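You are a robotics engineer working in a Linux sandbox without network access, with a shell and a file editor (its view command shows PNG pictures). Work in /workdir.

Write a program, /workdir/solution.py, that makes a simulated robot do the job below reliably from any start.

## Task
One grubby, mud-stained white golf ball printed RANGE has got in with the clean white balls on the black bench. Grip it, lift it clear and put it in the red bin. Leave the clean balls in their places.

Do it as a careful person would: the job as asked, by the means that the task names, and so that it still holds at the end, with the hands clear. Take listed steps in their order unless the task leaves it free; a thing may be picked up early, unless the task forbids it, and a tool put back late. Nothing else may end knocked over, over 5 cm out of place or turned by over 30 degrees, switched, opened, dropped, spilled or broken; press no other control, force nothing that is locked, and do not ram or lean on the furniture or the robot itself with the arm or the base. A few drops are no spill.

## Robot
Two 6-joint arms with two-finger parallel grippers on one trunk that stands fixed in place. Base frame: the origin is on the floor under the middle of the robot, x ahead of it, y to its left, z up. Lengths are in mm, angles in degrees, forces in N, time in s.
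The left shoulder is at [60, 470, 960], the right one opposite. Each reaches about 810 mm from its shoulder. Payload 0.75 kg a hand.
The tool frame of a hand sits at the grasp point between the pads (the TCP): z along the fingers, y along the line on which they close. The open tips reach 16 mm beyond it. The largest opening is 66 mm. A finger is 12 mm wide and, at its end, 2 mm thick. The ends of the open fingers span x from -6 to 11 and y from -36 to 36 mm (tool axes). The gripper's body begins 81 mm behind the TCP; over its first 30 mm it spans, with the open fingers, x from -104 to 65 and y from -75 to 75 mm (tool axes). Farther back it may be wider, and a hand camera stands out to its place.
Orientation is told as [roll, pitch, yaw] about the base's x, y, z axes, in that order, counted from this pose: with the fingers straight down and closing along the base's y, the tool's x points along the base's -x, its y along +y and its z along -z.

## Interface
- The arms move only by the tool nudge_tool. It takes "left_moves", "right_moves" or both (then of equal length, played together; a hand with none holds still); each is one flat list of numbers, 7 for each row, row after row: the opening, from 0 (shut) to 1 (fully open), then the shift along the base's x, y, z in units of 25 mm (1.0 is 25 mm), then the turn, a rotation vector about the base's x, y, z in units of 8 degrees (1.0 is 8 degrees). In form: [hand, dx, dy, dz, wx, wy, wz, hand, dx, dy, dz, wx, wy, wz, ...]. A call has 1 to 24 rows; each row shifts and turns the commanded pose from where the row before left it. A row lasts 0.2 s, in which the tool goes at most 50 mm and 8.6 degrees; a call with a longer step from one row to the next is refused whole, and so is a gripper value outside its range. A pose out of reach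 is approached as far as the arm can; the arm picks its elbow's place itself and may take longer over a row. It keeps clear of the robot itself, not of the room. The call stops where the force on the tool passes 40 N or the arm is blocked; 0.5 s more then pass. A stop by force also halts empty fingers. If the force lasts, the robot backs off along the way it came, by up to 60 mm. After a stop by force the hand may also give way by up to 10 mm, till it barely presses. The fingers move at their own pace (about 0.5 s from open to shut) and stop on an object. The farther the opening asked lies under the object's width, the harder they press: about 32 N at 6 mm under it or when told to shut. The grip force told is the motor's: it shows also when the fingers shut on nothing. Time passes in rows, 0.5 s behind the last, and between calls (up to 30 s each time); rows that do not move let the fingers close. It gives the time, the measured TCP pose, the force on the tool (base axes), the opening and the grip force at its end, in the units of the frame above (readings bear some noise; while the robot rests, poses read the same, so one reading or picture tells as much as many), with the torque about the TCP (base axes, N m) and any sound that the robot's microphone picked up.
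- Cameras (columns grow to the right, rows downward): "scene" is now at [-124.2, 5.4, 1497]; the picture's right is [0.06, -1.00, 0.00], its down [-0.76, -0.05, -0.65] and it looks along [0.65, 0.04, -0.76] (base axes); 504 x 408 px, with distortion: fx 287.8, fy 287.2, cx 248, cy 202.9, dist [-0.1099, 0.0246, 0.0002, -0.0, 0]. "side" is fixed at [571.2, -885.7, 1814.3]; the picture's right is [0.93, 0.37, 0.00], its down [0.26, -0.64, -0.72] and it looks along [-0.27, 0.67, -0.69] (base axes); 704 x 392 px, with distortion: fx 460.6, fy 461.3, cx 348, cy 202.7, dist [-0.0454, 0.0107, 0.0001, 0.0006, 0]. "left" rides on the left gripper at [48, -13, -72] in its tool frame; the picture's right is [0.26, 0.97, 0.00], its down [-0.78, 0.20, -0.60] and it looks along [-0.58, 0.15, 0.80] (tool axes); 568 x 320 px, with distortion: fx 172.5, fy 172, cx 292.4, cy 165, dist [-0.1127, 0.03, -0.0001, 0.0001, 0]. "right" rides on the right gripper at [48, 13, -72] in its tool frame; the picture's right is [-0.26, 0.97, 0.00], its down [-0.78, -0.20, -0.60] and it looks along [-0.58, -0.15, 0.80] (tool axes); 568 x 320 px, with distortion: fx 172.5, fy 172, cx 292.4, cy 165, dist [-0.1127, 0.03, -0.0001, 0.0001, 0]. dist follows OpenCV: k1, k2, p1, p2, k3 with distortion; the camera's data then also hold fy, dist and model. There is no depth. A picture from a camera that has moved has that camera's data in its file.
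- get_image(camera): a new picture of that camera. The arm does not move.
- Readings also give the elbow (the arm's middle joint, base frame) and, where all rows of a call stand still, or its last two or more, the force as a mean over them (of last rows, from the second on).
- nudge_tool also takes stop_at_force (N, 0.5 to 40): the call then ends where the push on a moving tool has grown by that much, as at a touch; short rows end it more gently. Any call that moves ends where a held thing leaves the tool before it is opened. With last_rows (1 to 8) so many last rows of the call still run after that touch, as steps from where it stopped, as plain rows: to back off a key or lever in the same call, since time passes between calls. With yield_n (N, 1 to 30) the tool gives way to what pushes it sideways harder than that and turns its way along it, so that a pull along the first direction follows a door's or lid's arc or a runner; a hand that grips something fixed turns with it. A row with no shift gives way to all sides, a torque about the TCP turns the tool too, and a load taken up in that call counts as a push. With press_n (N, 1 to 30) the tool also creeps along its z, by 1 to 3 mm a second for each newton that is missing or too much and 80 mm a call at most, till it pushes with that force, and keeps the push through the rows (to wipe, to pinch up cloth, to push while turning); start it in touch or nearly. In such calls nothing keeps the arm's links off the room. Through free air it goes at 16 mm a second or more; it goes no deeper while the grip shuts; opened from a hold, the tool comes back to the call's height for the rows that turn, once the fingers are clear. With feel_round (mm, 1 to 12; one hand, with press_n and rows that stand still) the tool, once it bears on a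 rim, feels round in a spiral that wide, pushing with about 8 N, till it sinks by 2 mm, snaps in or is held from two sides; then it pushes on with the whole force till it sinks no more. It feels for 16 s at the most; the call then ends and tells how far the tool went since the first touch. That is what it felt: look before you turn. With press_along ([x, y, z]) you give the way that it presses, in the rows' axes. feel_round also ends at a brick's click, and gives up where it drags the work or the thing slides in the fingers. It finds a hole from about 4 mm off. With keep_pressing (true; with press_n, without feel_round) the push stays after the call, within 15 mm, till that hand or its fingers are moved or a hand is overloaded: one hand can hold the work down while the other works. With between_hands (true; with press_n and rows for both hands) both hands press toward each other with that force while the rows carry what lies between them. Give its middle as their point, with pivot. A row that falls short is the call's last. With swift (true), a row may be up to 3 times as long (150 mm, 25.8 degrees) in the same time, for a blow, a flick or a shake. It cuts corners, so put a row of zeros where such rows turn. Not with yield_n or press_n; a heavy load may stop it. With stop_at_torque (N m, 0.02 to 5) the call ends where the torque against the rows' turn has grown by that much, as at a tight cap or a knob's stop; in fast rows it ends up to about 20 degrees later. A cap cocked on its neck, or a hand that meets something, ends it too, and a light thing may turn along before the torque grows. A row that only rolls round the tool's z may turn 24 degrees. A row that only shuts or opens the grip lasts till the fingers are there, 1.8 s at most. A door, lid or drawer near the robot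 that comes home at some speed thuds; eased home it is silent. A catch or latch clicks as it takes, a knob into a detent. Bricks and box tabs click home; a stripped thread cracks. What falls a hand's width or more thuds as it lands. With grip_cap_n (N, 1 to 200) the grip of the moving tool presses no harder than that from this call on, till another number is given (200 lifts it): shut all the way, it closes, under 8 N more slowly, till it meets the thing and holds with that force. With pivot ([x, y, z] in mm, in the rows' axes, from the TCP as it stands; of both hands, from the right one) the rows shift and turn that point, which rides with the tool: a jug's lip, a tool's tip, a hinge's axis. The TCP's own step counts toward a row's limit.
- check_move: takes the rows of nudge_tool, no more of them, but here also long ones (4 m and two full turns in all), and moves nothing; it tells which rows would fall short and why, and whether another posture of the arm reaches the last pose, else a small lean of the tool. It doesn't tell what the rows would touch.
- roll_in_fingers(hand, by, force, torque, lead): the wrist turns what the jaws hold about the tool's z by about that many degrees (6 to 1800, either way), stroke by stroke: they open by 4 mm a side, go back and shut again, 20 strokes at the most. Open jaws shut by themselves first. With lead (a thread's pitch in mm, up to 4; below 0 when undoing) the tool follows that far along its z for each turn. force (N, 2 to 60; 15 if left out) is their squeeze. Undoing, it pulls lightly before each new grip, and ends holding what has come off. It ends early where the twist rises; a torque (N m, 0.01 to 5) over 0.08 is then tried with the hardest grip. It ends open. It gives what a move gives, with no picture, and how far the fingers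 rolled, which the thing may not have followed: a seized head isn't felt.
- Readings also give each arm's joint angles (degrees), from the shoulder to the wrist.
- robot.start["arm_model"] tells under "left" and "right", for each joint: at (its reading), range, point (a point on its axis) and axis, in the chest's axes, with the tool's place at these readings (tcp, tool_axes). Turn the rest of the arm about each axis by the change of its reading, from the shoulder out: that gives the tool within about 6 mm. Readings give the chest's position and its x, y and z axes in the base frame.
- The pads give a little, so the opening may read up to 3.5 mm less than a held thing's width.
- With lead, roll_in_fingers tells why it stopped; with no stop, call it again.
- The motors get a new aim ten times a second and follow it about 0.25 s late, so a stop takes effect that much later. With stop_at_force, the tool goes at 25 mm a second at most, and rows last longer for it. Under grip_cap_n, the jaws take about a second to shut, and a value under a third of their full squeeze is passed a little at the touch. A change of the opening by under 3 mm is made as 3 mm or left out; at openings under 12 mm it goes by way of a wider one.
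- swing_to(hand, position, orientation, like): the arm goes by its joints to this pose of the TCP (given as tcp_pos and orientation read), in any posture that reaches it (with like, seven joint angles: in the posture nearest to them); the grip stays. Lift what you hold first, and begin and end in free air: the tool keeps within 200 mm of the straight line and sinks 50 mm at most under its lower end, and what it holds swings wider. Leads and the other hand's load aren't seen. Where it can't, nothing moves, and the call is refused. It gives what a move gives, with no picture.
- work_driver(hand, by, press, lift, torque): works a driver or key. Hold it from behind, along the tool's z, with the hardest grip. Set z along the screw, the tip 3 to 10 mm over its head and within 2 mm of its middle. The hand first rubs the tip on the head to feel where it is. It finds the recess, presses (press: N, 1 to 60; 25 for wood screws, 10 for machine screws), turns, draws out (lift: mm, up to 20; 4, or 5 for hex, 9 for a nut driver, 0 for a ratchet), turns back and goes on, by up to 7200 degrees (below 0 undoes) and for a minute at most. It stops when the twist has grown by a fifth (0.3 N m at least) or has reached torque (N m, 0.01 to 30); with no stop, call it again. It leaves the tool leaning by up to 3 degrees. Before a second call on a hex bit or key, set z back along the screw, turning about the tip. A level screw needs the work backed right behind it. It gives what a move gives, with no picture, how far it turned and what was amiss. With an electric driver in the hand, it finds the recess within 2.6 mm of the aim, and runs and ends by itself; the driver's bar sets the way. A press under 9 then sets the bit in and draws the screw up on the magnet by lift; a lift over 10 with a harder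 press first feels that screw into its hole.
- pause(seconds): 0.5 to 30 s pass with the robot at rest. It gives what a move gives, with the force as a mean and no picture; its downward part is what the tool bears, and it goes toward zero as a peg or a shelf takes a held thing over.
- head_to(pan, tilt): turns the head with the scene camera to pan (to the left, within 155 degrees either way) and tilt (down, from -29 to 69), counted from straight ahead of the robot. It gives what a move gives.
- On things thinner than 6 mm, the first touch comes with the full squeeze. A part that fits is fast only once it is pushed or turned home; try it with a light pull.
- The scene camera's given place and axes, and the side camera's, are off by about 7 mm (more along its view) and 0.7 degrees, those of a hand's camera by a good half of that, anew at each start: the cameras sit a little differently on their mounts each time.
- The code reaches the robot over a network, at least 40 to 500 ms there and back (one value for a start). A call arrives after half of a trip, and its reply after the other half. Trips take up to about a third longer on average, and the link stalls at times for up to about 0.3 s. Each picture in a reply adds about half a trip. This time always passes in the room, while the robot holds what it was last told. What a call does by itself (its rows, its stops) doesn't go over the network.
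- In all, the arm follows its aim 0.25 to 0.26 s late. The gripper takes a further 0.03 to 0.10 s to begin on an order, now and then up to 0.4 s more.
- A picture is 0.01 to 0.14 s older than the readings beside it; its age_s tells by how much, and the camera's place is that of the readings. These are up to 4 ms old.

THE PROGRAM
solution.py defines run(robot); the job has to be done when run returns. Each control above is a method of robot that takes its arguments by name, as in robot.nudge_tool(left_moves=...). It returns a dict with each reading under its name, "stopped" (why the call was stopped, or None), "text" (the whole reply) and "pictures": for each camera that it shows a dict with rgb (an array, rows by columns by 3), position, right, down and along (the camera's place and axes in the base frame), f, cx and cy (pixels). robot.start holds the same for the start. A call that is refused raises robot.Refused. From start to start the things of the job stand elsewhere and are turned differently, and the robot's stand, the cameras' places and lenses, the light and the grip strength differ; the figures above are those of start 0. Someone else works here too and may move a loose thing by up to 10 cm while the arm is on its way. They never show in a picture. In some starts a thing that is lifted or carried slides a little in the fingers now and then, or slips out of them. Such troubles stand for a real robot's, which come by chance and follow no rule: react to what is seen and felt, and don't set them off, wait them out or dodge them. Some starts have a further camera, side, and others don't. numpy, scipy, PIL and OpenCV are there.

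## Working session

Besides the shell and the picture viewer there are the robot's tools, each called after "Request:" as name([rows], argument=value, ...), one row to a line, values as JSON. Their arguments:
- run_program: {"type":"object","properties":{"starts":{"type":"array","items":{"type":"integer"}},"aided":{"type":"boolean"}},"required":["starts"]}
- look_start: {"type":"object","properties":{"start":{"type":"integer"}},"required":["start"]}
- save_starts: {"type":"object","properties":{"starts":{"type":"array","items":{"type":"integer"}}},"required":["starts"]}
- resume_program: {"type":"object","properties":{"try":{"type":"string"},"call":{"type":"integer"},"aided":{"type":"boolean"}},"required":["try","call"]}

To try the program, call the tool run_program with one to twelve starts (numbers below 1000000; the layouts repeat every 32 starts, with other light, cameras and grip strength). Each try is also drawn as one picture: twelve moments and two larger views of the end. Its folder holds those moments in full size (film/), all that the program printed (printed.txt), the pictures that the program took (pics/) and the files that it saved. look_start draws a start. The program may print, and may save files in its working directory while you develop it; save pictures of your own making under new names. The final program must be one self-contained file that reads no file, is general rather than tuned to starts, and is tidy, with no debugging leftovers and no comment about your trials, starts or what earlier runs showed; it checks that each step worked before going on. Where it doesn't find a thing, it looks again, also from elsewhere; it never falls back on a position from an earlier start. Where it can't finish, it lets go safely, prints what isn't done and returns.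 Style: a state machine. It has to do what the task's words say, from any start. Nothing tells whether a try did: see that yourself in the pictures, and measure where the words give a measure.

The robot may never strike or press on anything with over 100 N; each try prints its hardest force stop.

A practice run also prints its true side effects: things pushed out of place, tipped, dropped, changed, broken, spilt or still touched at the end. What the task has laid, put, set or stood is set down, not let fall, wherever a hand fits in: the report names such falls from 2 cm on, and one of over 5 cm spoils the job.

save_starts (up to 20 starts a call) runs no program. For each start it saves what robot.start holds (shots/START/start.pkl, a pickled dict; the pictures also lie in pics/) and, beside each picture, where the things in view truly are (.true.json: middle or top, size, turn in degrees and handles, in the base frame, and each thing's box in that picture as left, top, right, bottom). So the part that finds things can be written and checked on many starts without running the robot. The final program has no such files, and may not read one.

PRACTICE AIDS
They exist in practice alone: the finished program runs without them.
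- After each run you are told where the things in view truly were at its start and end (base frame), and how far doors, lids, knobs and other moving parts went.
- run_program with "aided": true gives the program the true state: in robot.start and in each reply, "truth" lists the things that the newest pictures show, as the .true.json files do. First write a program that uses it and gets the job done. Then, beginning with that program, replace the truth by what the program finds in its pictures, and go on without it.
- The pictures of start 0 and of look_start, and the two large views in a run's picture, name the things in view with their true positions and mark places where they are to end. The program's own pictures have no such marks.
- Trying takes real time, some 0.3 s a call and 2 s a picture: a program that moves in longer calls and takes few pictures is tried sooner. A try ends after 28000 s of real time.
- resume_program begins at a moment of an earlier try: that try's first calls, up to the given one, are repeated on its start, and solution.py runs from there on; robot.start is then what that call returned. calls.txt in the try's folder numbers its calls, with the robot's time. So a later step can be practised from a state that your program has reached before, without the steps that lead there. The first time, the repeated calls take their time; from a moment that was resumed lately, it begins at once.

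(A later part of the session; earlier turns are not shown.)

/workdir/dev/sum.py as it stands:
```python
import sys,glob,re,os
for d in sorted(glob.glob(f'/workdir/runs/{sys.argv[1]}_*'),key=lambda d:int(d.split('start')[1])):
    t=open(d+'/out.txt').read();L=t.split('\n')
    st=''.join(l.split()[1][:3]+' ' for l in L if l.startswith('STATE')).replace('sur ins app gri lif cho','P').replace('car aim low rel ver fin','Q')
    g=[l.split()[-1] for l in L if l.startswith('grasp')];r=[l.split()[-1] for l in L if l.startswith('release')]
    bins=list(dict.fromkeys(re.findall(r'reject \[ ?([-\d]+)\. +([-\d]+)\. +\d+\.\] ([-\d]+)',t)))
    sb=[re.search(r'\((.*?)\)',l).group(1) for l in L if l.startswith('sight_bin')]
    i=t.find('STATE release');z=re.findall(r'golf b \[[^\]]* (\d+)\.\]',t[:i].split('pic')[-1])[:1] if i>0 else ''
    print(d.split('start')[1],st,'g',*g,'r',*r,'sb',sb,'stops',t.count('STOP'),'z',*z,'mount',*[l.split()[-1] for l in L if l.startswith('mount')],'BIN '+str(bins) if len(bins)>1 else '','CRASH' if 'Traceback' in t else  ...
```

Request:
run_program(starts=[0,3,4,2,14,17,18,15], aided=true)

```text
start 0: the program ran to its end; ended at 272 s after 142 calls; force stops 0; side effects: none; picture: runs/012_start0/film.png
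truly, at the start (base frame, mm): golf ball middle [611.0, -208.0, 945.0], turned 92.0 degrees; reject bin middle [440.0, 81.0, 962.0], turned 44.0 degrees; golf ball middle [611.0, 487.0, 945.0], turned -124.0 degrees; golf ball middle [611.0, 436.0, 945.0], turned 41.0 degrees; golf ball middle [611.0, 539.0, 945.0], turned 48.0 degrees; golf ball middle [611.0, 385.0, 945.0], turned -161.0 degrees; golf ball middle [611.0, 590.0, 945.0], turned 90.0 degrees; golf ball middle [611.0, 333.0, 945.0], turned -79.0 degrees; golf ball middle [611.0, 642.0, 945.0], turned -77.0 degrees; golf ball middle [662.0, 487.0, 945.0], turned 46.0 degrees; golf ball middle [662.0, 436.0, 945.0], turned 142.0 degrees; golf ball middle [662.0, 539.0, 945.0], turned -170.0 degrees; golf ball middle [662.0, 385.0, 945.0], turned 140.0 degrees; golf ball middle [611.0, 693.0, 945.0], turned -55.0 degrees; golf ball middle [662.0, 590.0, 945.0], turned -139.0 degrees; golf ball middle [662.0, 333.0, 945.0], turned -163.0 degrees
truly, at the end (base frame, mm): golf ball middle [416.0, 62.0, 925.0], turned 32.0 degrees; reject bin middle [440.0, 81.0, 962.0], turned 44.0 degrees; golf ball middle [611.0, -465.0, 945.0], turned 5.0 degrees; golf ball middle [611.0, 487.0, 945.0], turned -124.0 degrees; golf ball middle [611.0, 436.0, 945.0], turned 41.0 degrees; golf ball middle [611.0, -516.0, 945.0], turned 119.0 degrees; golf ball middle [611.0, -413.0, 945.0], turned -52.0 degrees; golf ball middle [611.0, 539.0, 945.0], turned 48.0 degrees; golf ball middle [611.0, 385.0, 945.0], turned -161.0 degrees; golf ball middle [611.0, -567.0, 945.0], turned -130.0 degrees; golf ball middle [611.0, -362.0, 945.0], turned 159.0 degrees; golf ball middle [611.0, 590.0, 945.0], turned 90.0 degrees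; golf ball middle [611.0, 333.0, 945.0], turned -79.0 degrees; golf ball middle [611.0, -619.0, 945.0], turned 88.0 degrees; golf ball middle [611.0, -311.0, 945.0], turned 146.0 degrees; golf ball middle [611.0, 642.0, 945.0], turned -77.0 degrees
lift: the ball is not in the fingers
Done: the stained ball lies in the red bin.

start 3: the program ran to its end; ended at 197 s after 130 calls; force stops 0; side effects: range on the floor; picture: runs/012_start3/film.png
truly, at the start (base frame, mm): golf ball middle [661.0, -158.0, 945.0], turned 92.0 degrees; reject bin middle [497.0, 79.0, 962.0], turned 44.0 degrees; golf ball middle [661.0, -466.0, 945.0], turned 119.0 degrees; golf ball middle [661.0, 486.0, 945.0], turned 41.0 degrees; golf ball middle [661.0, 435.0, 945.0], turned -161.0 degrees; golf ball middle [661.0, -517.0, 945.0], turned -130.0 degrees; golf ball middle [661.0, -415.0, 945.0], turned 5.0 degrees; golf ball middle [661.0, 537.0, 945.0], turned -124.0 degrees; golf ball middle [661.0, 383.0, 945.0], turned -79.0 degrees; golf ball middle [661.0, -569.0, 945.0], turned 88.0 degrees; golf ball middle [661.0, -363.0, 945.0], turned -52.0 degrees; golf ball middle [661.0, 589.0, 945.0], turned 48.0 degrees; golf ball middle [661.0, -620.0, 945.0], turned 103.0 degrees; golf ball middle [661.0, -312.0, 945.0], turned 159.0 degrees
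truly, at the end (base frame, mm): reject bin middle [497.0, 79.0, 962.0], turned 44.0 degrees; golf ball middle [661.0, 486.0, 945.0], turned 41.0 degrees; golf ball middle [661.0, -466.0, 945.0], turned 119.0 degrees; golf ball middle [661.0, 435.0, 945.0], turned -161.0 degrees; golf ball middle [661.0, -415.0, 945.0], turned 5.0 degrees; golf ball middle [661.0, -517.0, 945.0], turned -130.0 degrees; golf ball middle [661.0, 537.0, 945.0], turned -124.0 degrees; golf ball middle [661.0, 383.0, 945.0], turned -79.0 degrees; golf ball middle [661.0, -363.0, 945.0], turned -52.0 degrees; golf ball middle [661.0, -569.0, 945.0], turned 88.0 degrees; golf ball middle [661.0, 589.0, 945.0], turned 48.0 degrees; golf ball middle [661.0, -312.0, 945.0], turned 159.0 degrees; golf ball middle [661.0, -620.0, 945.0], turned 103.0 degrees
lift: the ball is not in the fingers
Not done: the stained ball is not known to be in the bin; 'survey' kept failing.

start 4: the program ran to its end; ended at 204 s after 128 calls; force stops 0; side effects: none; picture: runs/012_start4/film.png
truly, at the start (base frame, mm): golf ball middle [611.0, -158.0, 945.0], turned 92.0 degrees; reject bin middle [362.0, 192.0, 962.0], turned 159.0 degrees; golf ball middle [611.0, 486.0, 945.0], turned 41.0 degrees; golf ball middle [611.0, -466.0, 945.0], turned 119.0 degrees; golf ball middle [611.0, 435.0, 945.0], turned -161.0 degrees; golf ball middle [611.0, -517.0, 945.0], turned -130.0 degrees; golf ball middle [611.0, -415.0, 945.0], turned 5.0 degrees; golf ball middle [611.0, 537.0, 945.0], turned -124.0 degrees; golf ball middle [611.0, 383.0, 945.0], turned -79.0 degrees; golf ball middle [611.0, -569.0, 945.0], turned 88.0 degrees; golf ball middle [611.0, -363.0, 945.0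], turned -52.0 degrees; golf ball middle [611.0, 589.0, 945.0], turned 48.0 degrees; golf ball middle [611.0, -620.0, 945.0], turned 103.0 degrees; golf ball middle [611.0, -312.0, 945.0], turned 159.0 degrees; golf ball middle [611.0, 640.0, 945.0], turned 90.0 degrees; golf ball middle [662.0, 486.0, 945.0], turned 142.0 degrees
truly, at the end (base frame, mm): golf ball middle [385.0, 171.0, 925.0], turned -170.0 degrees; reject bin middle [362.0, 192.0, 962.0], turned 159.0 degrees; golf ball middle [611.0, 486.0, 945.0], turned 41.0 degrees; golf ball middle [611.0, 435.0, 945.0], turned -161.0 degrees; golf ball middle [611.0, 537.0, 945.0], turned -124.0 degrees; golf ball middle [611.0, 383.0, 945.0], turned -79.0 degrees; golf ball middle [611.0, -466.0, 945.0], turned 119.0 degrees; golf ball middle [611.0, -517.0, 945.0], turned -130.0 degrees; golf ball middle [611.0, -415.0, 945.0], turned 5.0 degrees; golf ball middle [611.0, 589.0, 945.0], turned 48.0 degrees; golf ball middle [611.0, -569.0, 945.0], turned 88.0 degrees; golf ball middle [611.0, -363.0, 945.0], turned -52.0 degrees; golf ball middle [611.0, 640.0, 945.0], turned 90.0 degrees; golf ball middle [611.0, -620.0, 945.0], turned 103.0 degrees; golf ball middle [662.0, 486.0, 945.0], turned 142.0 degrees; golf ball middle [611.0, -312.0, 945.0], turned 159.0 degrees
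hand_over: the ball is not where it was
Done: the stained ball lies in the red bin.

start 2: the program ran to its end; ended at 137 s after 84 calls; force stops 0; side effects: range was dropped, not set down; golf ball was let fall 14 cm into its place; picture: runs/012_start2/film.png
truly, at the start (base frame, mm): golf ball middle [611.0, -158.0, 945.0], turned 92.0 degrees; reject bin middle [341.0, 33.0, 962.0], turned -4.0 degrees; golf ball middle [611.0, -466.0, 945.0], turned 119.0 degrees; golf ball middle [611.0, 486.0, 945.0], turned 41.0 degrees; golf ball middle [611.0, 435.0, 945.0], turned -161.0 degrees; golf ball middle [611.0, -517.0, 945.0], turned -130.0 degrees; golf ball middle [611.0, -415.0, 945.0], turned 5.0 degrees; golf ball middle [611.0, 537.0, 945.0], turned -124.0 degrees; golf ball middle [611.0, 383.0, 945.0], turned -79.0 degrees; golf ball middle [611.0, -569.0, 945.0], turned 88.0 degrees; golf ball middle [611.0, -363.0, 945.0], turned -52.0 degrees; golf ball middle [611.0, 589.0, 945.0], turned 48.0 degrees; golf ball middle [611.0, -620.0, 945.0], turned 103.0 degrees; golf ball middle [611.0, -312.0, 945.0], turned 159.0 degrees; golf ball middle [611.0, 640.0, 945.0], turned 90.0 degrees; golf ball middle [662.0, -466.0, 945.0], turned 27.0 degrees
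truly, at the end (base frame, mm): golf ball middle [360.0, -62.0, 925.0], turned 37.0 degrees; reject bin middle [341.0, 30.0, 962.0], turned -4.0 degrees; golf ball middle [611.0, -466.0, 945.0], turned 119.0 degrees; golf ball middle [611.0, 486.0, 945.0], turned 41.0 degrees; golf ball middle [611.0, 435.0, 945.0], turned -161.0 degrees; golf ball middle [611.0, -517.0, 945.0], turned -130.0 degrees; golf ball middle [611.0, -415.0, 945.0], turned 5.0 degrees; golf ball middle [611.0, 537.0, 945.0], turned -124.0 degrees; golf ball middle [611.0, 383.0, 945.0], turned -79.0 degrees; golf ball middle [611.0, -569.0, 945.0], turned 88.0 degrees; golf ball middle [611.0, -363.0, 945.0], turned -52.0 degrees; golf ball middle [611.0, 589.0, 945.0], turned 48.0 degrees; golf ball middle [611.0, -620.0, 945.0], turned 103.0 degrees; golf ball middle [611.0, -312.0, 945.0], turned 159.0 degrees; golf ball middle [611.0, 640.0, 945.0], turned 90.0 degrees; golf ball middle [662.0, -466.0, 945.0], turned 27.0 degrees
Done: the stained ball lies in the red bin.

start 14: the program ran to its end; ended at 249 s after 155 calls; force stops 0; side effects: none; picture: runs/012_start14/film.png
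truly, at the start (base frame, mm): golf ball middle [611.0, -158.0, 945.0], turned 92.0 degrees; reject bin middle [509.0, 135.0, 962.0], turned 8.0 degrees; golf ball middle [611.0, -466.0, 945.0], turned 119.0 degrees; golf ball middle [611.0, 486.0, 945.0], turned 41.0 degrees; golf ball middle [611.0, 435.0, 945.0], turned -161.0 degrees; golf ball middle [611.0, -517.0, 945.0], turned -130.0 degrees; golf ball middle [611.0, -415.0, 945.0], turned 5.0 degrees; golf ball middle [611.0, 537.0, 945.0], turned -124.0 degrees; golf ball middle [611.0, 383.0, 945.0], turned -79.0 degrees; golf ball middle [611.0, -569.0, 945.0], turned 88.0 degrees; golf ball middle [611.0, -363.0, 945.0], turned -52.0 degrees; golf ball middle [611.0, 589.0, 945.0], turned 48.0 degrees; golf ball middle [611.0, -620.0, 945.0], turned 103.0 degrees; golf ball middle [611.0, -312.0, 945.0], turned 159.0 degrees; golf ball middle [611.0, 640.0, 945.0], turned 90.0 degrees; golf ball middle [662.0, -466.0, 945.0], turned 27.0 degrees
truly, at the end (base frame, mm): golf ball middle [539.0, 140.0, 925.0], turned -170.0 degrees; reject bin middle [509.0, 135.0, 963.0], turned 8.0 degrees; golf ball middle [611.0, -466.0, 945.0], turned 119.0 degrees; golf ball middle [611.0, 486.0, 945.0], turned 41.0 degrees; golf ball middle [611.0, -517.0, 945.0], turned -130.0 degrees; golf ball middle [611.0, 435.0, 945.0], turned -161.0 degrees; golf ball middle [611.0, -415.0, 945.0], turned 5.0 degrees; golf ball middle [611.0, 537.0, 945.0], turned -124.0 degrees; golf ball middle [611.0, -569.0, 945.0], turned 88.0 degrees; golf ball middle [611.0, 383.0, 945.0], turned -79.0 degrees; golf ball middle [611.0, -363.0, 945.0], turned -52.0 degrees; golf ball middle [611.0, 589.0, 945.0], turned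 48.0 degrees; golf ball middle [611.0, -620.0, 945.0], turned 103.0 degrees; golf ball middle [611.0, -312.0, 945.0], turned 159.0 degrees; golf ball middle [611.0, 640.0, 945.0], turned 90.0 degrees; golf ball middle [662.0, -466.0, 945.0], turned 27.0 degrees
Done: the stained ball lies in the red bin.

start 17: the program ran to its end; ended at 263 s after 155 calls; force stops 0; side effects: none; picture: runs/012_start17/film.png
truly, at the start (base frame, mm): golf ball middle [611.0, -158.0, 945.0], turned 92.0 degrees; reject bin middle [368.0, 191.0, 962.0], turned 110.0 degrees; golf ball middle [611.0, -466.0, 945.0], turned 119.0 degrees; golf ball middle [611.0, 486.0, 945.0], turned 41.0 degrees; golf ball middle [611.0, 435.0, 945.0], turned -161.0 degrees; golf ball middle [611.0, -517.0, 945.0], turned -130.0 degrees; golf ball middle [611.0, -415.0, 945.0], turned 5.0 degrees; golf ball middle [611.0, 537.0, 945.0], turned -124.0 degrees; golf ball middle [611.0, 383.0, 945.0], turned -79.0 degrees; golf ball middle [611.0, -569.0, 945.0], turned 88.0 degrees; golf ball middle [611.0, -363.0, 945.0], turned -52.0 degrees; golf ball middle [611.0, 589.0, 945.0], turned 48.0 degrees; golf ball middle [611.0, -620.0, 945.0], turned 103.0 degrees; golf ball middle [611.0, -312.0, 945.0], turned 159.0 degrees; golf ball middle [611.0, 640.0, 945.0], turned 90.0 degrees; golf ball middle [662.0, -466.0, 945.0], turned 27.0 degrees
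truly, at the end (base frame, mm): golf ball middle [412.0, 177.0, 925.0], turned 128.0 degrees; reject bin middle [368.0, 191.0, 962.0], turned 110.0 degrees; golf ball middle [611.0, 486.0, 945.0], turned 41.0 degrees; golf ball middle [611.0, 435.0, 945.0], turned -161.0 degrees; golf ball middle [611.0, 537.0, 945.0], turned -124.0 degrees; golf ball middle [611.0, 383.0, 945.0], turned -79.0 degrees; golf ball middle [611.0, -466.0, 945.0], turned 119.0 degrees; golf ball middle [611.0, 589.0, 945.0], turned 48.0 degrees; golf ball middle [611.0, -517.0, 945.0], turned -130.0 degrees; golf ball middle [611.0, -415.0, 945.0], turned 5.0 degrees; golf ball middle [611.0, -569.0, 945.0], turned 88.0 degrees; golf ball middle [611.0, -363.0, 945.0], turned -52.0 degrees; golf ball middle [611.0, 640.0, 945.0], turned 90.0 degrees; golf ball middle [662.0, 486.0, 945.0], turned 142.0 degrees; golf ball middle [662.0, 435.0, 945.0], turned 140.0 degrees; golf ball middle [611.0, -620.0, 945.0], turned 103.0 degrees
Done: the stained ball lies in the red bin.

start 18: the program ran to its end; ended at 216 s after 152 calls; force stops 0; side effects: none; picture: runs/012_start18/film.png
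truly, at the start (base frame, mm): golf ball middle [661.0, -158.0, 945.0], turned 92.0 degrees; reject bin middle [465.0, 25.0, 962.0], turned 30.0 degrees; golf ball middle [661.0, -466.0, 945.0], turned 119.0 degrees; golf ball middle [661.0, 486.0, 945.0], turned 41.0 degrees; golf ball middle [661.0, 435.0, 945.0], turned -161.0 degrees; golf ball middle [661.0, -517.0, 945.0], turned -130.0 degrees; golf ball middle [661.0, -415.0, 945.0], turned 5.0 degrees; golf ball middle [661.0, 537.0, 945.0], turned -124.0 degrees; golf ball middle [661.0, 383.0, 945.0], turned -79.0 degrees; golf ball middle [661.0, -569.0, 945.0], turned 88.0 degrees; golf ball middle [661.0, -363.0, 945.0], turned -52.0 degrees; golf ball middle [661.0, 589.0, 945.0], turned 48.0 degrees; golf ball middle [661.0, -620.0, 945.0], turned 103.0 degrees; golf ball middle [661.0, -312.0, 945.0], turned 159.0 degrees
truly, at the end (base frame, mm): golf ball middle [686.0, -235.0, 968.0], turned 43.0 degrees; reject bin middle [465.0, 25.0, 962.0], turned 30.0 degrees; golf ball middle [661.0, 486.0, 945.0], turned 41.0 degrees; golf ball middle [661.0, 435.0, 945.0], turned -161.0 degrees; golf ball middle [661.0, -466.0, 945.0], turned 119.0 degrees; golf ball middle [661.0, 537.0, 945.0], turned -124.0 degrees; golf ball middle [661.0, -517.0, 945.0], turned -130.0 degrees; golf ball middle [661.0, -415.0, 945.0], turned 5.0 degrees; golf ball middle [661.0, 383.0, 945.0], turned -79.0 degrees; golf ball middle [661.0, -569.0, 945.0], turned 88.0 degrees; golf ball middle [661.0, -363.0, 945.0], turned -52.0 degrees; golf ball middle [661.0, 589.0, 945.0], turned 48.0 degrees; golf ball middle [661.0, -620.0, 945.0], turned 103.0 degrees
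Not done: the stained ball is not known to be in the bin; 'survey' kept failing.

start 15: the program ran to its end; ended at 152 s after 95 calls; force stops 1, the hardest at 40 N; side effects: none; picture: runs/012_start15/film.png
truly, at the start (base frame, mm): golf ball middle [611.0, -108.0, 945.0], turned 92.0 degrees; reject bin middle [453.0, 94.0, 962.0], turned 129.0 degrees; golf ball middle [611.0, -467.0, 945.0], turned -130.0 degrees; golf ball middle [611.0, 485.0, 945.0], turned -161.0 degrees; golf ball middle [611.0, 433.0, 945.0], turned -79.0 degrees; golf ball middle [611.0, -519.0, 945.0], turned 88.0 degrees; golf ball middle [611.0, -416.0, 945.0], turned 119.0 degrees; golf ball middle [611.0, 536.0, 945.0], turned 41.0 degrees; golf ball middle [611.0, -570.0, 945.0], turned 103.0 degrees; golf ball middle [611.0, -365.0, 945.0], turned 5.0 degrees; golf ball middle [611.0, 587.0, 945.0], turned -124.0 degrees; golf ball middle [611.0, -313.0, 945.0], turned -52.0 degrees; golf ball middle [611.0, 639.0, 945.0], turned 48.0 degrees; golf ball middle [662.0, 485.0, 945.0], turned 140.0 degrees; golf ball middle [662.0, -467.0, 945.0], turned -95.0 degrees; golf ball middle [662.0, 433.0, 945.0], turned -163.0 degrees
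truly, at the end (base frame, mm): golf ball middle [458.0, 60.0, 925.0], turned 136.0 degrees; reject bin middle [453.0, 94.0, 962.0], turned 129.0 degrees; golf ball middle [611.0, 485.0, 945.0], turned -161.0 degrees; golf ball middle [611.0, 433.0, 945.0], turned -79.0 degrees; golf ball middle [611.0, -467.0, 945.0], turned -130.0 degrees; golf ball middle [611.0, 536.0, 945.0], turned 41.0 degrees; golf ball middle [611.0, -519.0, 945.0], turned 88.0 degrees; golf ball middle [611.0, -416.0, 945.0], turned 119.0 degrees; golf ball middle [611.0, -570.0, 945.0], turned 103.0 degrees; golf ball middle [611.0, 587.0, 945.0], turned -124.0 degrees; golf ball middle [611.0, -365.0, 945.0], turned 5.0 degrees; golf ball middle [611.0, 639.0, 945.0], turned 48.0 degrees; golf ball middle [611.0, -313.0, 945.0], turned -52.0 degrees; golf ball middle [662.0, 485.0, 945.0], turned 140.0 degrees; golf ball middle [662.0, 433.0, 945.0], turned -163.0 degrees; golf ball middle [662.0, -467.0, 945.0], turned -95.0 degrees
Done: the stained ball lies in the red bin.
```

```bash
cd /workdir && python3 dev/sum.py 012; for s in 0 3 4 14 17 18; do echo == $s; grep -E "^(inspect|grasp|tray|FRESH)|pic scene" runs/012_start$s/out.txt | sed 's/(reject.*//' | cut -c1-190 | awk '!/pic scene/ || $0!=p {print} {p=$0}' | sed 's/#[0-9]* pic//' | uniq | head -14; done
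```

```text
0 sur ins app gri lif rec P han Q  g 4.04 3.68 r 13.03 sb ['0.96 0.64', '0.98'] stops 0 z 925 mount 0.92 0.90  
2 P car aim aim low rel ver sur ins fin  g 3.89 r 13.13 13.11 sb ['0.79 0.66', '0.84', '0.96'] stops 0 z 925 mount 0.93 BIN [('341', '33', '-4'), ('341', '30', '-4')] 
3 sur ins app gri lif rec sur ins sur ins sur ins sur ins sur ins sur ins sur ins sur ins sur ins sur  g 0.01 r sb [] stops 0 z mount 0.94 0.92  
4 P han rec P han Q  g 2.26 8.73 r 13.78 sb ['0.96 0.50', '0.91'] stops 0 z 925 mount 0.94 0.93  
14 P P han Q  g 4.48 11.43 r 12.52 sb ['0.89 0.55', '0.99'] stops 0 z 928 mount 0.96 0.89 0.91  
15 P han car cho Q  g 1.16 r 12.77 sb ['0.94 0.52', '0.96'] stops 1 z 926 mount 0.96 0.92  
17 P P han Q  g 2.93 2.89 r 14.15 sb ['0.95 0.50', '0.99'] stops 0 z 925 mount 0.95 0.89 0.90  
18 P sur ins sur ins sur sur ins sur ins sur sur ins sur ins sur sur ins sur  g -0.53 r sb [] stops 0 z mount 0.94 0.94  
== 0
 scene (golf b [ 611. -208. 945.] 92.00) 
inspect [ 582.6 -203. 945. ] (([ 619.1 -202.9 948.3] 0.79 0.21 75.64) ([ 621.9 -304.6 957.4] 0.99 0.05 159.97) ([ 667.4 -200.4 954.2] 0.78 0.02 181.50) ([ 665.4 -250.9 960.2] 0.79 0.01 184.9
tray [ 2.4 3.4 -3.9] [ 612.5 -202.3 944.7] 9 8
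grasp [16.5 14.3 48. ] 4.04
 scene (golf b [ 611. -208. 945.] 107.00) 
inspect [ 577.6 -202.1 945. ] (([ 613.1 -201.7 944.2] 0.81 0.20 75.74) ([ 609.2 -304.4 949.8] 0.97 0.05 157.00) ([ 659.9 -203.1 949.4] 0.81 0.02 187.47) ([ 657.7 -253.5 951.1] 0.78 0.01 185.
tray [ 0.2 0.6 -0.1] [ 611.6 -201.2 943.5] 9 8
grasp [15.4 14.3 47.3] 3.68
 scene (golf b [ 563. -248. 1084.] 107.00) 
 scene (golf b [ 349. 163. 1189.] -163.00) 
 scene (golf b [ 410. 69. 1067.] 39.00) 
 scene (golf b [416. 62. 925.] 32.00) 
== 3
 scene (golf b [ 661. -158. 945.] 92.00) 
inspect [ 626.1 -145.2 945. ] (([ 667.6 -145.3 953.3] 0.85 0.22 85.89) ([ 664.8 -249.2 950.7] 0.89 0.03 176.46) ([ 664.2 -198. 953.8] 0.89 0.03 189.56) ([ 719.6 -145.2 956. ] 0.78 0.02 215.9
tray [-3.1 2.3 -0. ] [ 662.1 -152.8 947. ] 6 5
grasp [27.2 23.4 52.1] 0.01
 scene (golf b [-137. -839. 21.] -165.00) 
inspect [530.6 562.3 945. ] (([667.3 547.8 951.4] 0.67 0.03 134.24) ([652.1 646.3 953.1] 0.71 0.03 149.53) ([659.5 598.3 952. ] 0.71 0.03 150.95) ([607.9 594.5 931.5] 0.53 0.02 29.80))
inspect [241.7 23.8 921.4] (([306.3 -21.8 963.8] 0.49 -0.02 76.24))
inspect [229.4 770.6 921.4] (([322.6 873.1 901.1] 0.56 0.02 36.80))
inspect [514.5 49.7 925.4] (([513.5 -64.9 933.3] 0.49 -1.13 104.90))
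inspect [443.9 120.5 925.4] (([435.6 17.5 930.7] 0.47 -1.21 94.24))
 scene (golf b [-137. -839. 21.] -165.00) 
inspect [463.5 155.5 921.4] ()
inspect [568.7 563.9 921.4] (([670.3 545.2 947.6] 0.74 0.03 145.35) ([660.8 647.2 945.2] 0.86 0.03 161.28) ([662.9 595.1 949.7] 0.81 0.03 161.58) ([616.1 655.7 898.7] 0.56 0.02 20.44) ([619.
 scene (golf b [-137. -839. 21.] -165.00) 
== 4
 scene (golf b [ 611. -158. 945.] 92.00) 
inspect [ 595.3 -147.7 945. ] (([ 620.3 -162.6 939. ] 0.89 0.24 73.30) ([ 668. -213.9 949.2] 0.83 0.05 154.02) ([ 619.5 -266.1 949.2] 0.99 0.05 154.37) ([ 618.9 -214.9 945.5] 0.94 0.04 156.0
tray [ 4.2 2.1 -0.7] [ 615.4 -153. 938. ] 6 5
grasp [22.8 21.2 52.1] 2.26
 scene (golf b [ 551. -217. 1088.] 93.00) 
 scene (golf b [424. -6. 921.] 137.00) 
inspect [388.3 -8.4 945. ] (([430.9 0.9 918.1] 0.88 0.22 88.87))
grasp [12.6 15.9 51.5] 8.73
 scene (golf b [ 390. -50. 1088.] 139.00) 
 scene (golf b [ 313. 233. 1211.] -170.00) 
 scene (golf b [ 385. 166. 1082.] -170.00) 
 scene (golf b [385. 172. 925.] -170.00) 
 scene (golf b [385. 171. 925.] -170.00) 
== 14
 scene (golf b [ 611. -158. 945.] 92.00) 
inspect [ 623.6 -158.6 945. ] (([ 616.7 -157.9 944.7] 0.94 0.22 86.16) ([ 617.3 -260.5 950.1] 1.00 0.07 141.55) ([ 667.7 -208.5 949.7] 0.88 0.04 157.87) ([ 616.1 -209.6 948.4] 0.94 0.04 164.
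tray [ 2.2 2.4 -0.9] [ 611.5 -153.5 943.8] 9 8
grasp [20.7 15.5 50.4] 4.48
FRESH JOB
 scene (golf b [ 515. -157. 921.] 53.00) 
inspect [ 491.5 -159.3 945. ] (([ 521. -158.9 926.5] 0.96 0.17 99.88) ([ 599.8 -207.8 965.8] 0.53 0.07 63.63) ([ 596.3 -251.8 972.5] 0.51 0.07 88.19))
grasp [ 9.3 5.6 -25. ] 11.43
 scene (golf b [ 478. -188. 1083.] 53.00) 
 scene (golf b [ 422. 211. 1193.] -167.00) 
 scene (golf b [ 534. 149. 1081.] -172.00) 
 scene (golf b [539. 141. 928.] -170.00) 
 scene (golf b [539. 140. 925.] -170.00) 
== 17
 scene (golf b [ 611. -158. 945.] 92.00) 
inspect [ 623.1 -157.3 945. ] (([ 613.4 -159. 940.8] 0.93 0.22 89.10) ([ 615.8 -262.1 947.4] 0.99 0.06 133.33) ([ 613.8 -211.2 945.2] 0.93 0.03 163.64) ([ 663.2 -157.9 943.4] 0.82 0.02 169.3
tray [ 2.1 0.7 -2.4] [ 613.4 -156.2 941.5] 9 8
grasp [20. 16.9 49.9] 2.93
FRESH JOB
 scene (golf b [602. -88. 921.] 115.00) 
inspect [583.8 -87.8 945. ] (([606. -88. 916.5] 0.86 0.22 71.84) ([ 668.7 -155.5 944.6] 0.82 0.03 156.79) ([ 617.6 -209.2 947. ] 0.97 0.02 173.20))
grasp [18.7 31.5 68.1] 2.89
 scene (golf b [ 539. -200. 1085.] 117.00) 
 scene (golf b [ 347. 248. 1202.] 127.00) 
 scene (golf b [ 412. 174. 1081.] 128.00) 
 scene (golf b [412. 177. 925.] 128.00) 
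== 18
 scene (golf b [ 661. -158. 945.] 92.00) 
inspect [ 649.6 -153. 945. ] (([ 664.5 -157.9 940.3] 0.89 0.21 82.23) ([ 664.5 -209.8 943.5] 0.93 0.02 172.59) ([ 666.3 -261.4 945.2] 0.94 0.01 154.54) ([ 717.4 -155.7 940.2] 0.79 0.01 197.4
tray [ 1.6 0.1 -2.1] [ 665.8 -157.5 941.2] 9 8
grasp [30.9 25.2 54.4] -0.53
FRESH JOB
 scene (golf b [ 686. -235. 968.] 43.00) 
inspect [ 712.6 -238.5 945. ] (([ 666.1 -314.9 943.6] 1.00 0.03 152.53) ([ 660.6 -212.5 942.5] 0.89 0.02 172.67) ([ 663.1 -263.2 943.2] 0.97 0.01 169.98) ([ 710.6 -158.9 940.2] 0.94 0.01 181
 scene (golf b [ 686. -235. 968.] 43.00) 
inspect [ 693.7 -285.6 945. ] (([ 665.8 -365.4 944.4] 0.93 0.03 114.75) ([ 661. -262.5 942.5] 0.92 0.02 180.64) ([ 658.9 -211. 941. ] 0.93 0.02 157.41) ([ 664.9 -314. 941.6] 0.94 0.02 155.02
 scene (golf b [ 686. -235. 968.] 43.00) 
inspect [ 711.8 -236.9 945. ] (([ 686.7 -236.8 965.1] 0.74 0.09 117.28) ([ 666.1 -314.9 943.5] 0.99 0.03 147.24) ([ 660.8 -212.3 942.3] 0.89 0.02 165.11) ([ 663. -263.3 943.2] 0.99 0.02 159.
 scene (golf b [ 686. -235. 968.] 43.00) 
inspect [ 693.7 -285.6 945. ] (([ 665.9 -365.5 944. ] 0.94 0.03 116.69) ([ 658.3 -211.7 941.9] 0.90 0.02 150.44) ([ 660.6 -262.7 942.9] 0.93 0.02 177.18) ([ 664.6 -314.1 941.8] 0.96 0.01 151
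 scene (golf b [ 686. -235. 968.] 43.00) 
```

```bash
cd /workdir && ls dev && cat dev/build.sh && wc -l dev/p*.py && cat dev/p0_head.py dev/p1_see.py
```

```text
build.sh
common.py
e_bin.py
e_ds.py
e_scene.py
ed.py
f_shape.py
feas.py
fing.pkl
fing.py
lib0.py
mk_ds.py
p0_head.py
p1_see.py
p2_bin.py
p3_plan.py
p4_arm.py
p5_job.py
p9_dbg.py
sum.py
t_ball.py
t_bin.py
t_close.py
t_pass.py
t_plan.py
t_rel.py
t_rel2.py
t_shape.py
t_tray.py
v_bin.py
v_ds.py
viz.py
x_trouble.py
cd /workdir/dev
if [ "$1" = final ]; then cat p[0-5]_*.py | grep -v '#DBG' > ../solution.py; else cat p[0-5]_*.py p9_dbg.py $2 > ../solution.py; fi
python3 -m py_compile ../solution.py
  126 dev/p0_head.py
  268 dev/p1_see.py
  212 dev/p2_bin.py
  114 dev/p3_plan.py
  157 dev/p4_arm.py
  316 dev/p5_job.py
   43 dev/p9_dbg.py
 1236 total
"""Take the mud-stained golf ball out of the clean ones and set it down in the red bin.

The head camera finds the ball and the bin roughly. The hand cameras, calibrated on their
own fingers, guide the last centimetres. Where the arm that reaches the ball cannot reach
the floor of the bin, the ball is passed to the other hand. Lengths are in mm, angles in
degrees.
"""
from collections import Counter

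import cv2
import numpy as np
from scipy.ndimage import map_coordinates, maximum_filter
from scipy.optimize import least_squares
from scipy.spatial.transform import Rotation

# The workplace.
BENCH_Z = 900.0
BALL_R = 21.35
TRAY_BALL_Z = 945.0
TRAY_PITCH = 51.35
TRAY_AROUND_BALL = np.array([68.0, 32.0, 28.0])     # its margins, and its height
BIN_HALF = np.array([75.0, 117.5])      # in the bin's own axes; the low wall is at -y
BIN_HEIGHT = 125.0
BIN_LOW_WALL = 68.0
BIN_FLOOR = 4.0

# The robot.
SHOULDER = {"left": np.array([60.0, 470.0, 960.0]), "right": np.array([60.0, -470.0, 960.0])}
WRIST_TO_TCP = 200.0
FULL_OPENING = 66.0
FINGERS_DOWN = np.diag([-1.0, 1.0, -1.0])
UP = np.array([0.0, 0.0, 1.0])
# Straight edges of a finger (tool axes, y counted from its tip's inner face).
FINGER_EDGES = np.array([[[-3.48, 0.41, 12.0], [-23.18, 5.88, -42.0]],
                         [[-0.18, 2.35, -6.0], [-15.7, 6.68, -49.0]],
                         [[8.22, 4.27, 13.0], [15.78, 20.04, -24.0]],
                         [[-15.0, 7.33, -55.09], [4.0, 7.41, -55.17]]])


# --------------------------------------------------------------------------- geometry

def norm(v):
    return np.linalg.norm(v, axis=-1)


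def unit(v):
    return v / norm(v)[..., None]


def turn(rotvec):
    return Rotation.from_rotvec(rotvec, degrees=True).as_matrix()


def turn_between(start, end):
    return Rotation.from_matrix(end @ np.swapaxes(start, -1, -2)).as_rotvec(degrees=True)


def lean(stance):
    """Tool axes for (tilt of the fingers toward x, toward y, heading of the hand)."""
    x, y, heading = np.moveaxis(np.asarray(stance, float), -1, 0)
    return turn(np.stack([y, -x, 0 * x], -1)) @ turn(heading[..., None] * UP) @ FINGERS_DOWN


def stance_of(axes, near_heading):
    """The inverse of lean, with the heading taken within half a turn of the one given."""
    x, y, z = axes[:, 2]
    tilt = np.degrees(np.arctan2(np.hypot(x, y), -z)) * np.array([x, y]) / (np.hypot(x, y) + 1e-12)
    heading = turn_between(FINGERS_DOWN, turn([-tilt[1], tilt[0], 0]) @ axes)[2]
    return np.r_[tilt, near_heading + (heading - near_heading + 180) % 360 - 180]


def bearing(side, point):
    """Azimuth of a point as seen from a shoulder."""
    way = point - SHOULDER[side]
    return np.degrees(np.arctan2(way[..., 1], way[..., 0]))


def circle(count):
    angle = np.linspace(0, 2 * np.pi, count, endpoint=False)
    return np.stack([np.cos(angle), np.sin(angle)], -1)


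def climb(score, mean, spread, rounds, count):
    """Cross-entropy search for the best of score(samples); gives that sample and its score."""
    rng = np.random.default_rng(0)
    best, best_score = np.array(mean, float), -np.inf
    mean, cov = best, np.diag(np.square(spread, dtype=float))
    for _ in range(rounds):
        samples = np.vstack([best, rng.multivariate_normal(mean, cov, count)])
        scores = score(samples)
        order = np.argsort(-scores)
        best, best_score = samples[order[0]], scores[order[0]]
        elite = samples[order[:max(count // 10, 8)]]
        cov = 0.2 * cov + 0.8 * (elite - mean).T @ (elite - mean) / len(elite)
        mean = elite.mean(0)
    return best, best_score


def box_distance(points, middle, half):
    x, y, z = (np.abs(points[..., i] - middle[i]) - half[i] for i in range(3))
    outside = np.sqrt(np.maximum(x, 0) ** 2 + np.maximum(y, 0) ** 2 + np.maximum(z, 0) ** 2)
    return outside + np.minimum(np.maximum(np.maximum(x, y), z), 0)


class Pose:
    """A place and three axes (the columns of a rotation)."""

    def __init__(self, place=(0, 0, 0), axes=np.eye(3)):
        self.place, self.axes = np.array(place, float), axes

    def __matmul__(self, other):
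        return Pose(self.outer(other.place), self.axes @ other.axes)

    def inverse(self):
        return Pose(-self.place @ self.axes, self.axes.T)

    def outer(self, points):
        return points @ self.axes.T + self.place

    def inner(self, points):
        return (points - self.place) @ self.axes

    def moved(self, shift, rotvec=(0, 0, 0)):
        return Pose(self.place + shift, turn(rotvec) @ self.axes)


# --------------------------------------------------------------------------- pictures

class View:
    """A picture with its lens and the pose of its camera."""

    def __init__(self, picture):
        self.rgb = picture["rgb"].astype(np.float32)
        self.size = np.array(self.rgb.shape[1::-1])
        self.focal = np.array([picture["f"], picture.get("fy", picture["f"])])
        self.centre = np.array([picture["cx"], picture["cy"]])
        self.k1, self.k2 = picture.get("dist", (0, 0))[:2]
        axes = np.column_stack([picture[name] for name in ("right", "down", "along")])
        self.pose = Pose(picture["position"], Rotation.from_matrix(axes).as_matrix())

    def stretch(self, flat):
        r2 = np.sum(flat ** 2, -1, keepdims=True)
        return 1 + self.k1 * r2 + self.k2 * r2 ** 2

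    def project(self, points, pose=None):
        local = (pose or self.pose).inner(points)
        flat = local[..., :2] / np.maximum(local[..., 2:], 0.1 * norm(local)[..., None])
        return flat * self.stretch(flat) * self.focal + self.centre

    def rays(self, pixels, pose=None):
        seen = flat = (pixels - self.centre) / self.focal
        for _ in range(12):
            flat = 0.3 * flat + 0.7 * seen / self.stretch(flat)
        local = np.concatenate([flat, np.ones_like(flat[..., :1])], -1)
        return unit(local) @ (pose or self.pose).axes.T

    def on_level(self, pixels, height):
        rays = self.rays(pixels)
        reach = (height - self.pose.place[2]) / np.minimum(rays[..., 2:], -1e-3)
        return self.pose.place + rays * reach

    def shows(self, pixels, margin=2):
        return np.all((pixels >= margin) & (pixels <= self.size - 1 - margin), -1)

    def pixel_grid(self, step=1):
        return np.stack(np.meshgrid(*(np.arange(0.0, n, step) for n in self.size)), -1)


def blur(image, sigma):
    return cv2.GaussianBlur(image, (0, 0), sigma)


def sample(image, pixels):
    if image.ndim == 3:
        return np.stack([sample(image[..., i], pixels) for i in range(image.shape[2])], -1)
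    return map_coordinates(image, [pixels[..., 1], pixels[..., 0]], order=1, mode="nearest")


def gradients(image):
    return cv2.Scharr(image, -1, 1, 0) / 32, cv2.Scharr(image, -1, 0, 1) / 32


def fine_detail(rgb):
    """What is sharp in a picture: outlines, but not shadows or shading."""
    tone = np.sqrt(rgb + 8)
    return blur(tone, 0.8) - blur(tone, 3.0)


def edge_field(image, floor, window=1):
    """Edge direction as cos and sin of twice its angle; fades if faint or outdone nearby."""
    gx, gy = gradients(image)
    field = np.stack([(gx * gx - gy * gy).mean(2), (2 * gx * gy).mean(2)], -1)
    strongest = cv2.dilate((gx * gx + gy * gy).mean(2), np.ones((window, window)))
    return field / (strongest[..., None] + floor ** 2)


def doubled(normals):
    x, y = normals[..., 0], normals[..., 1]
    return np.stack([x * x - y * y, 2 * x * y], -1)


def nearest_edges(image, pixels, normals, reach):
    """The steepest edge within reach along each normal: its pixel and its strength."""
    steps = np.arange(-reach - 0.75, reach + 0.76, 0.25)
    profile = np.atleast_3d(sample(image, pixels[:, None] + normals[:, None] * steps[:, None]))
    slope = norm(profile[:, 6:] - profile[:, :-6])
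    peak = slope.argmax(1)
    inside = (peak > 0) & (peak < slope.shape[1] - 1)
    return pixels + normals * steps[3:-3][peak, None], slope.max(1) * inside


def outline_normals(view, points, ways, pose=None):
    pixels = view.project(points, pose)
    tangents = unit(view.project(points + 0.1 * ways, pose) - pixels)
    return pixels, tangents[..., ::-1] * [1, -1]


def calibrate_mount(view, mount, opening):
    """A hand camera's pose in the tool's axes, from the fingers; and the share of edges met."""
    share = np.linspace(0, 1, 12)[:, None]
    one = np.concatenate([a + (b - a) * share for a, b in FINGER_EDGES]) + [0, opening / 2, 0]
    way = np.repeat(unit(FINGER_EDGES[:, 1] - FINGER_EDGES[:, 0]), len(share), 0)
    points, ways = np.vstack([one, one * [1, -1, 1]]), np.vstack([way, way * [1, -1, 1]])
    field = edge_field(blur(np.sqrt(view.rgb + 8), 2.0), 0.08)

    def match(shifts):
        pixels, normals = outline_normals(view, points - shifts[:, None], ways, mount)
        return (np.sum(sample(field, pixels) * doubled(normals), -1) * view.shows(pixels)).mean(1)

    grid = np.stack(np.meshgrid(*[np.arange(-12, 12.1, 1.2)] * 3), -1).reshape(-1, 3)
    change = np.r_[climb(match, grid[match(grid).argmax()], [0.8] * 3, 3, 100)[0], 0, 0, 0]
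    image = blur(view.rgb, 0.8)
    for reach in (4, 2):
        pixels, normals = outline_normals(view, points, ways, mount.moved(change[:3], change[3:]))
        found, strength = nearest_edges(image, pixels, normals, reach)
        used = (strength > 5) & view.shows(pixels, 4)

        def misses(c):
            off = view.project(points, mount.moved(c[:3], c[3:])) - found
            return np.r_[np.sum(off * normals, 1)[used], c[:3] / 10, c[3:] / 0.5]

        change = least_squares(misses, change, loss="soft_l1", f_scale=0.4).x
    met = np.sum(np.abs(misses(change)[:-6]) < 0.7) / len(points)
    return mount.moved(change[:3], change[3:]), met


# --------------------------------------------------------------------------- seeing balls

def muddiness(view):
    """How far each pixel leans to olive brown, against the colour of the clean whites."""
    rgb = blur(view.rgb, 0.7)
    darkest = rgb.min(2)
    unclipped = rgb.max(2) < 245
    white = np.median(rgb[unclipped & (darkest >= np.percentile(darkest[unclipped], 94))], 0)
    red, green, blue = np.moveaxis(rgb * white.mean() / white, 2, 0)
    return (np.minimum(red, green) - blue - np.maximum(red - 1.35 * green, 0)) / (green + 25)


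def spots(view, hidden, measure, least, height):
    """Places on the bench where a ball-sized spot of a measure stands out, the clearest first."""
    pixels, core = view.pixel_grid(), blur(measure, 1.8)
    places = view.on_level(pixels, height)
    reach = np.minimum(*(norm(places - shoulder) for shoulder in SHOULDER.values()))
    peaks = (core == maximum_filter(core, 9)) & (core > least) & (hidden == 0)
    found = []
    for row, column in np.argwhere(peaks & (places[..., 0] > 220) & (reach < 800)):
        pixel, place = pixels[row, column], places[row, column]
        radius = view.focal[0] * BALL_R / view.pose.inner(place)[2]
        around = sample(measure, pixel + circle(32) * 1.9 * radius)
        found.append((core[row, column] - max(np.percentile(around, 85), 0), place))
    return [place for contrast, place in sorted(found, key=lambda f: -f[0]) if contrast > least]


def stains(view, hidden):
    return spots(view, hidden, muddiness(view), 0.04, TRAY_BALL_Z)


def lone_balls(view, hidden):
    return spots(view, hidden, view.rgb[..., 1], 30, BENCH_Z + BALL_R)


class Sphere:
    """A ball's outline in a picture: its centre, the share of the outline met, its colour."""

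    def __init__(self, place, support, mud, light):
        self.place, self.support, self.mud, self.light = place, support, mud, light


def square_to(way):
    """Axes whose z points the given way."""
    first = unit(np.cross(np.eye(3)[np.abs(way).argmin()], way))
    return np.column_stack([first, np.cross(way, first), way])


def ball_outline(view, place, count, size=1.0):
    way = place - view.pose.place
    radius = size * BALL_R / np.sqrt(max(1 - (BALL_R / norm(way)) ** 2, 0.1))
    return view.project(place + radius * circle(count) @ square_to(unit(way))[:, :2].T)


def fit_sphere(view, detail, mud, place):
    """Settle a ball's outline on the edges near a first guess."""
    eye = view.pose.place
    for reach in (2.5, 1.5):
        pixels = ball_outline(view, place, 72)
        normals = unit(ball_outline(view, place, 72, 1.05) - pixels)
        found, strength = nearest_edges(detail, pixels, normals, reach)
        weight = np.minimum(strength / 0.6, 1) * (strength > 0.2) * view.shows(pixels)
        rays = view.rays(found)

        def misses(centre):
            way = centre - eye
            return (norm(np.cross(rays, way)) - BALL_R) * view.focal[0] / norm(way)

        place = least_squares(lambda c, guess: np.r_[misses(c) * weight, (c - guess) / 100],
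                              place, args=(place,), loss="cauchy", f_scale=0.4, max_nfev=15).x
    support = np.mean((weight > 0) & (np.abs(misses(place)) < 0.7))
    inner = np.vstack([ball_outline(view, place, 8 * n, 0.2 * n) for n in (1, 2, 3, 4)])
    return Sphere(place, support, np.percentile(sample(mud, inner), 80),
                  np.percentile(sample(view.rgb, inner).mean(1), 25))


def find_spheres(view, near, across, height):
    """All balls that a hand camera shows within a flat disc of space around a point."""
    eye, half, focal = view.pose.place, 150, view.focal[0]
    axes = square_to(unit(near - eye))
    # In a stereographic chart every sphere's outline is a circle.
    flat = np.stack(np.meshgrid(*[np.arange(-half, half + 1) / (2 * focal)] * 2), -1)
    r2 = np.sum(flat ** 2, -1, keepdims=True)
    rays = np.concatenate([2 * flat, 1 - r2], -1) / (1 + r2) @ axes.T
    pixels = view.project(eye + rays)
    detail, mud = fine_detail(view.rgb), muddiness(view)
    field = edge_field(sample(detail, pixels), 0.08, 5) * view.shows(pixels)[..., None]
    peaks = []
    for radius in np.arange(9.0, 64.0, 0.75):
        places = eye + rays * BALL_R / np.sin(2 * np.arctan(radius / (2 * focal * (1 + r2))))
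        off = places - near
        allowed = (norm(off[..., :2]) < across) & (np.abs(off[..., 2]) < height)
        if not allowed.any():
            continue
        span = np.arange(-int(radius) - 3, int(radius) + 4) + 1e-6
        spokes = np.stack(np.meshgrid(span, span), -1)
        ring = np.exp(-(norm(spokes) - radius) ** 2)
        kernel = (doubled(unit(spokes)) * ring[..., None] / ring.sum()).astype(np.float32)
        score = sum(cv2.filter2D(field[..., i], -1, kernel[..., i]) for i in (0, 1))
        tops = allowed & (score > 0.2) & (score == cv2.dilate(score, np.ones((7, 7))))
        peaks += zip(score[tops], places[tops])
    guesses = []
    for _, place in sorted(peaks, key=lambda peak: -peak[0]):
        if len(guesses) < 8 + across / 4 and all(norm(place - other) > 8 for other in guesses):
            guesses.append(place)
    spheres = []
    for sphere in sorted((fit_sphere(view, detail, mud, place) for place in guesses),
                         key=lambda s: 0.15 * norm(s.place - near) / across - s.support):
        way = unit(sphere.place - eye)
        if sphere.support > 0.45 and all(norm(np.cross(way, s.place - eye)) > 16
                                         and norm(s.place - sphere.place) > 38 for s in spheres):
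            spheres.append(sphere)
    return spheres


def fit_tray(view, spheres):
    """The tray's grid through the balls seen: its pose and the cells they take, or None."""
    if len(spheres) < 4:
        return None
    places = np.array([sphere.place for sphere in spheres])
    rays = unit(places - view.pose.place)

    def cells_of(grid):
        return np.round(grid.inner(places) / TRAY_PITCH) * [1, 1, 0]

    def misses(grid, cells):
        off = grid.outer(cells * TRAY_PITCH) - places
        return off - 0.85 * rays * np.sum(off * rays, 1, keepdims=True)  # depth is less sure

    def settle(grid):
        for limit in (8, 4, 2.5):
            cells = cells_of(grid)
            used = norm(misses(grid, cells)) < limit
            change = least_squares(
                lambda c: np.r_[misses(grid.moved(c[:3], c[3:]), cells)[used].ravel(), c / 10],
                np.zeros(6), loss="soft_l1", f_scale=0.6, max_nfev=6).x
            grid = grid.moved(change[:3], change[3:])
        return grid, cells[norm(misses(grid, cells)) < 2]

    ways = [(a, b - a) for i, a in enumerate(places) for b in places[i + 1:]
            if abs(norm(b - a) - TRAY_PITCH) < 6]
    fits = [settle(Pose(a, turn(UP * np.degrees(np.arctan2(way[1], way[0])))))
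            for a, way in ways[:5]]
    fits = [(grid, cells) for grid, cells in fits
            if len(cells) >= 4 and np.ptp(cells[:, :2], axis=0).min() > 0 and grid.axes[2, 2] > 0.98]
    return max(fits, key=lambda fit: len(fit[1]), default=None)
```

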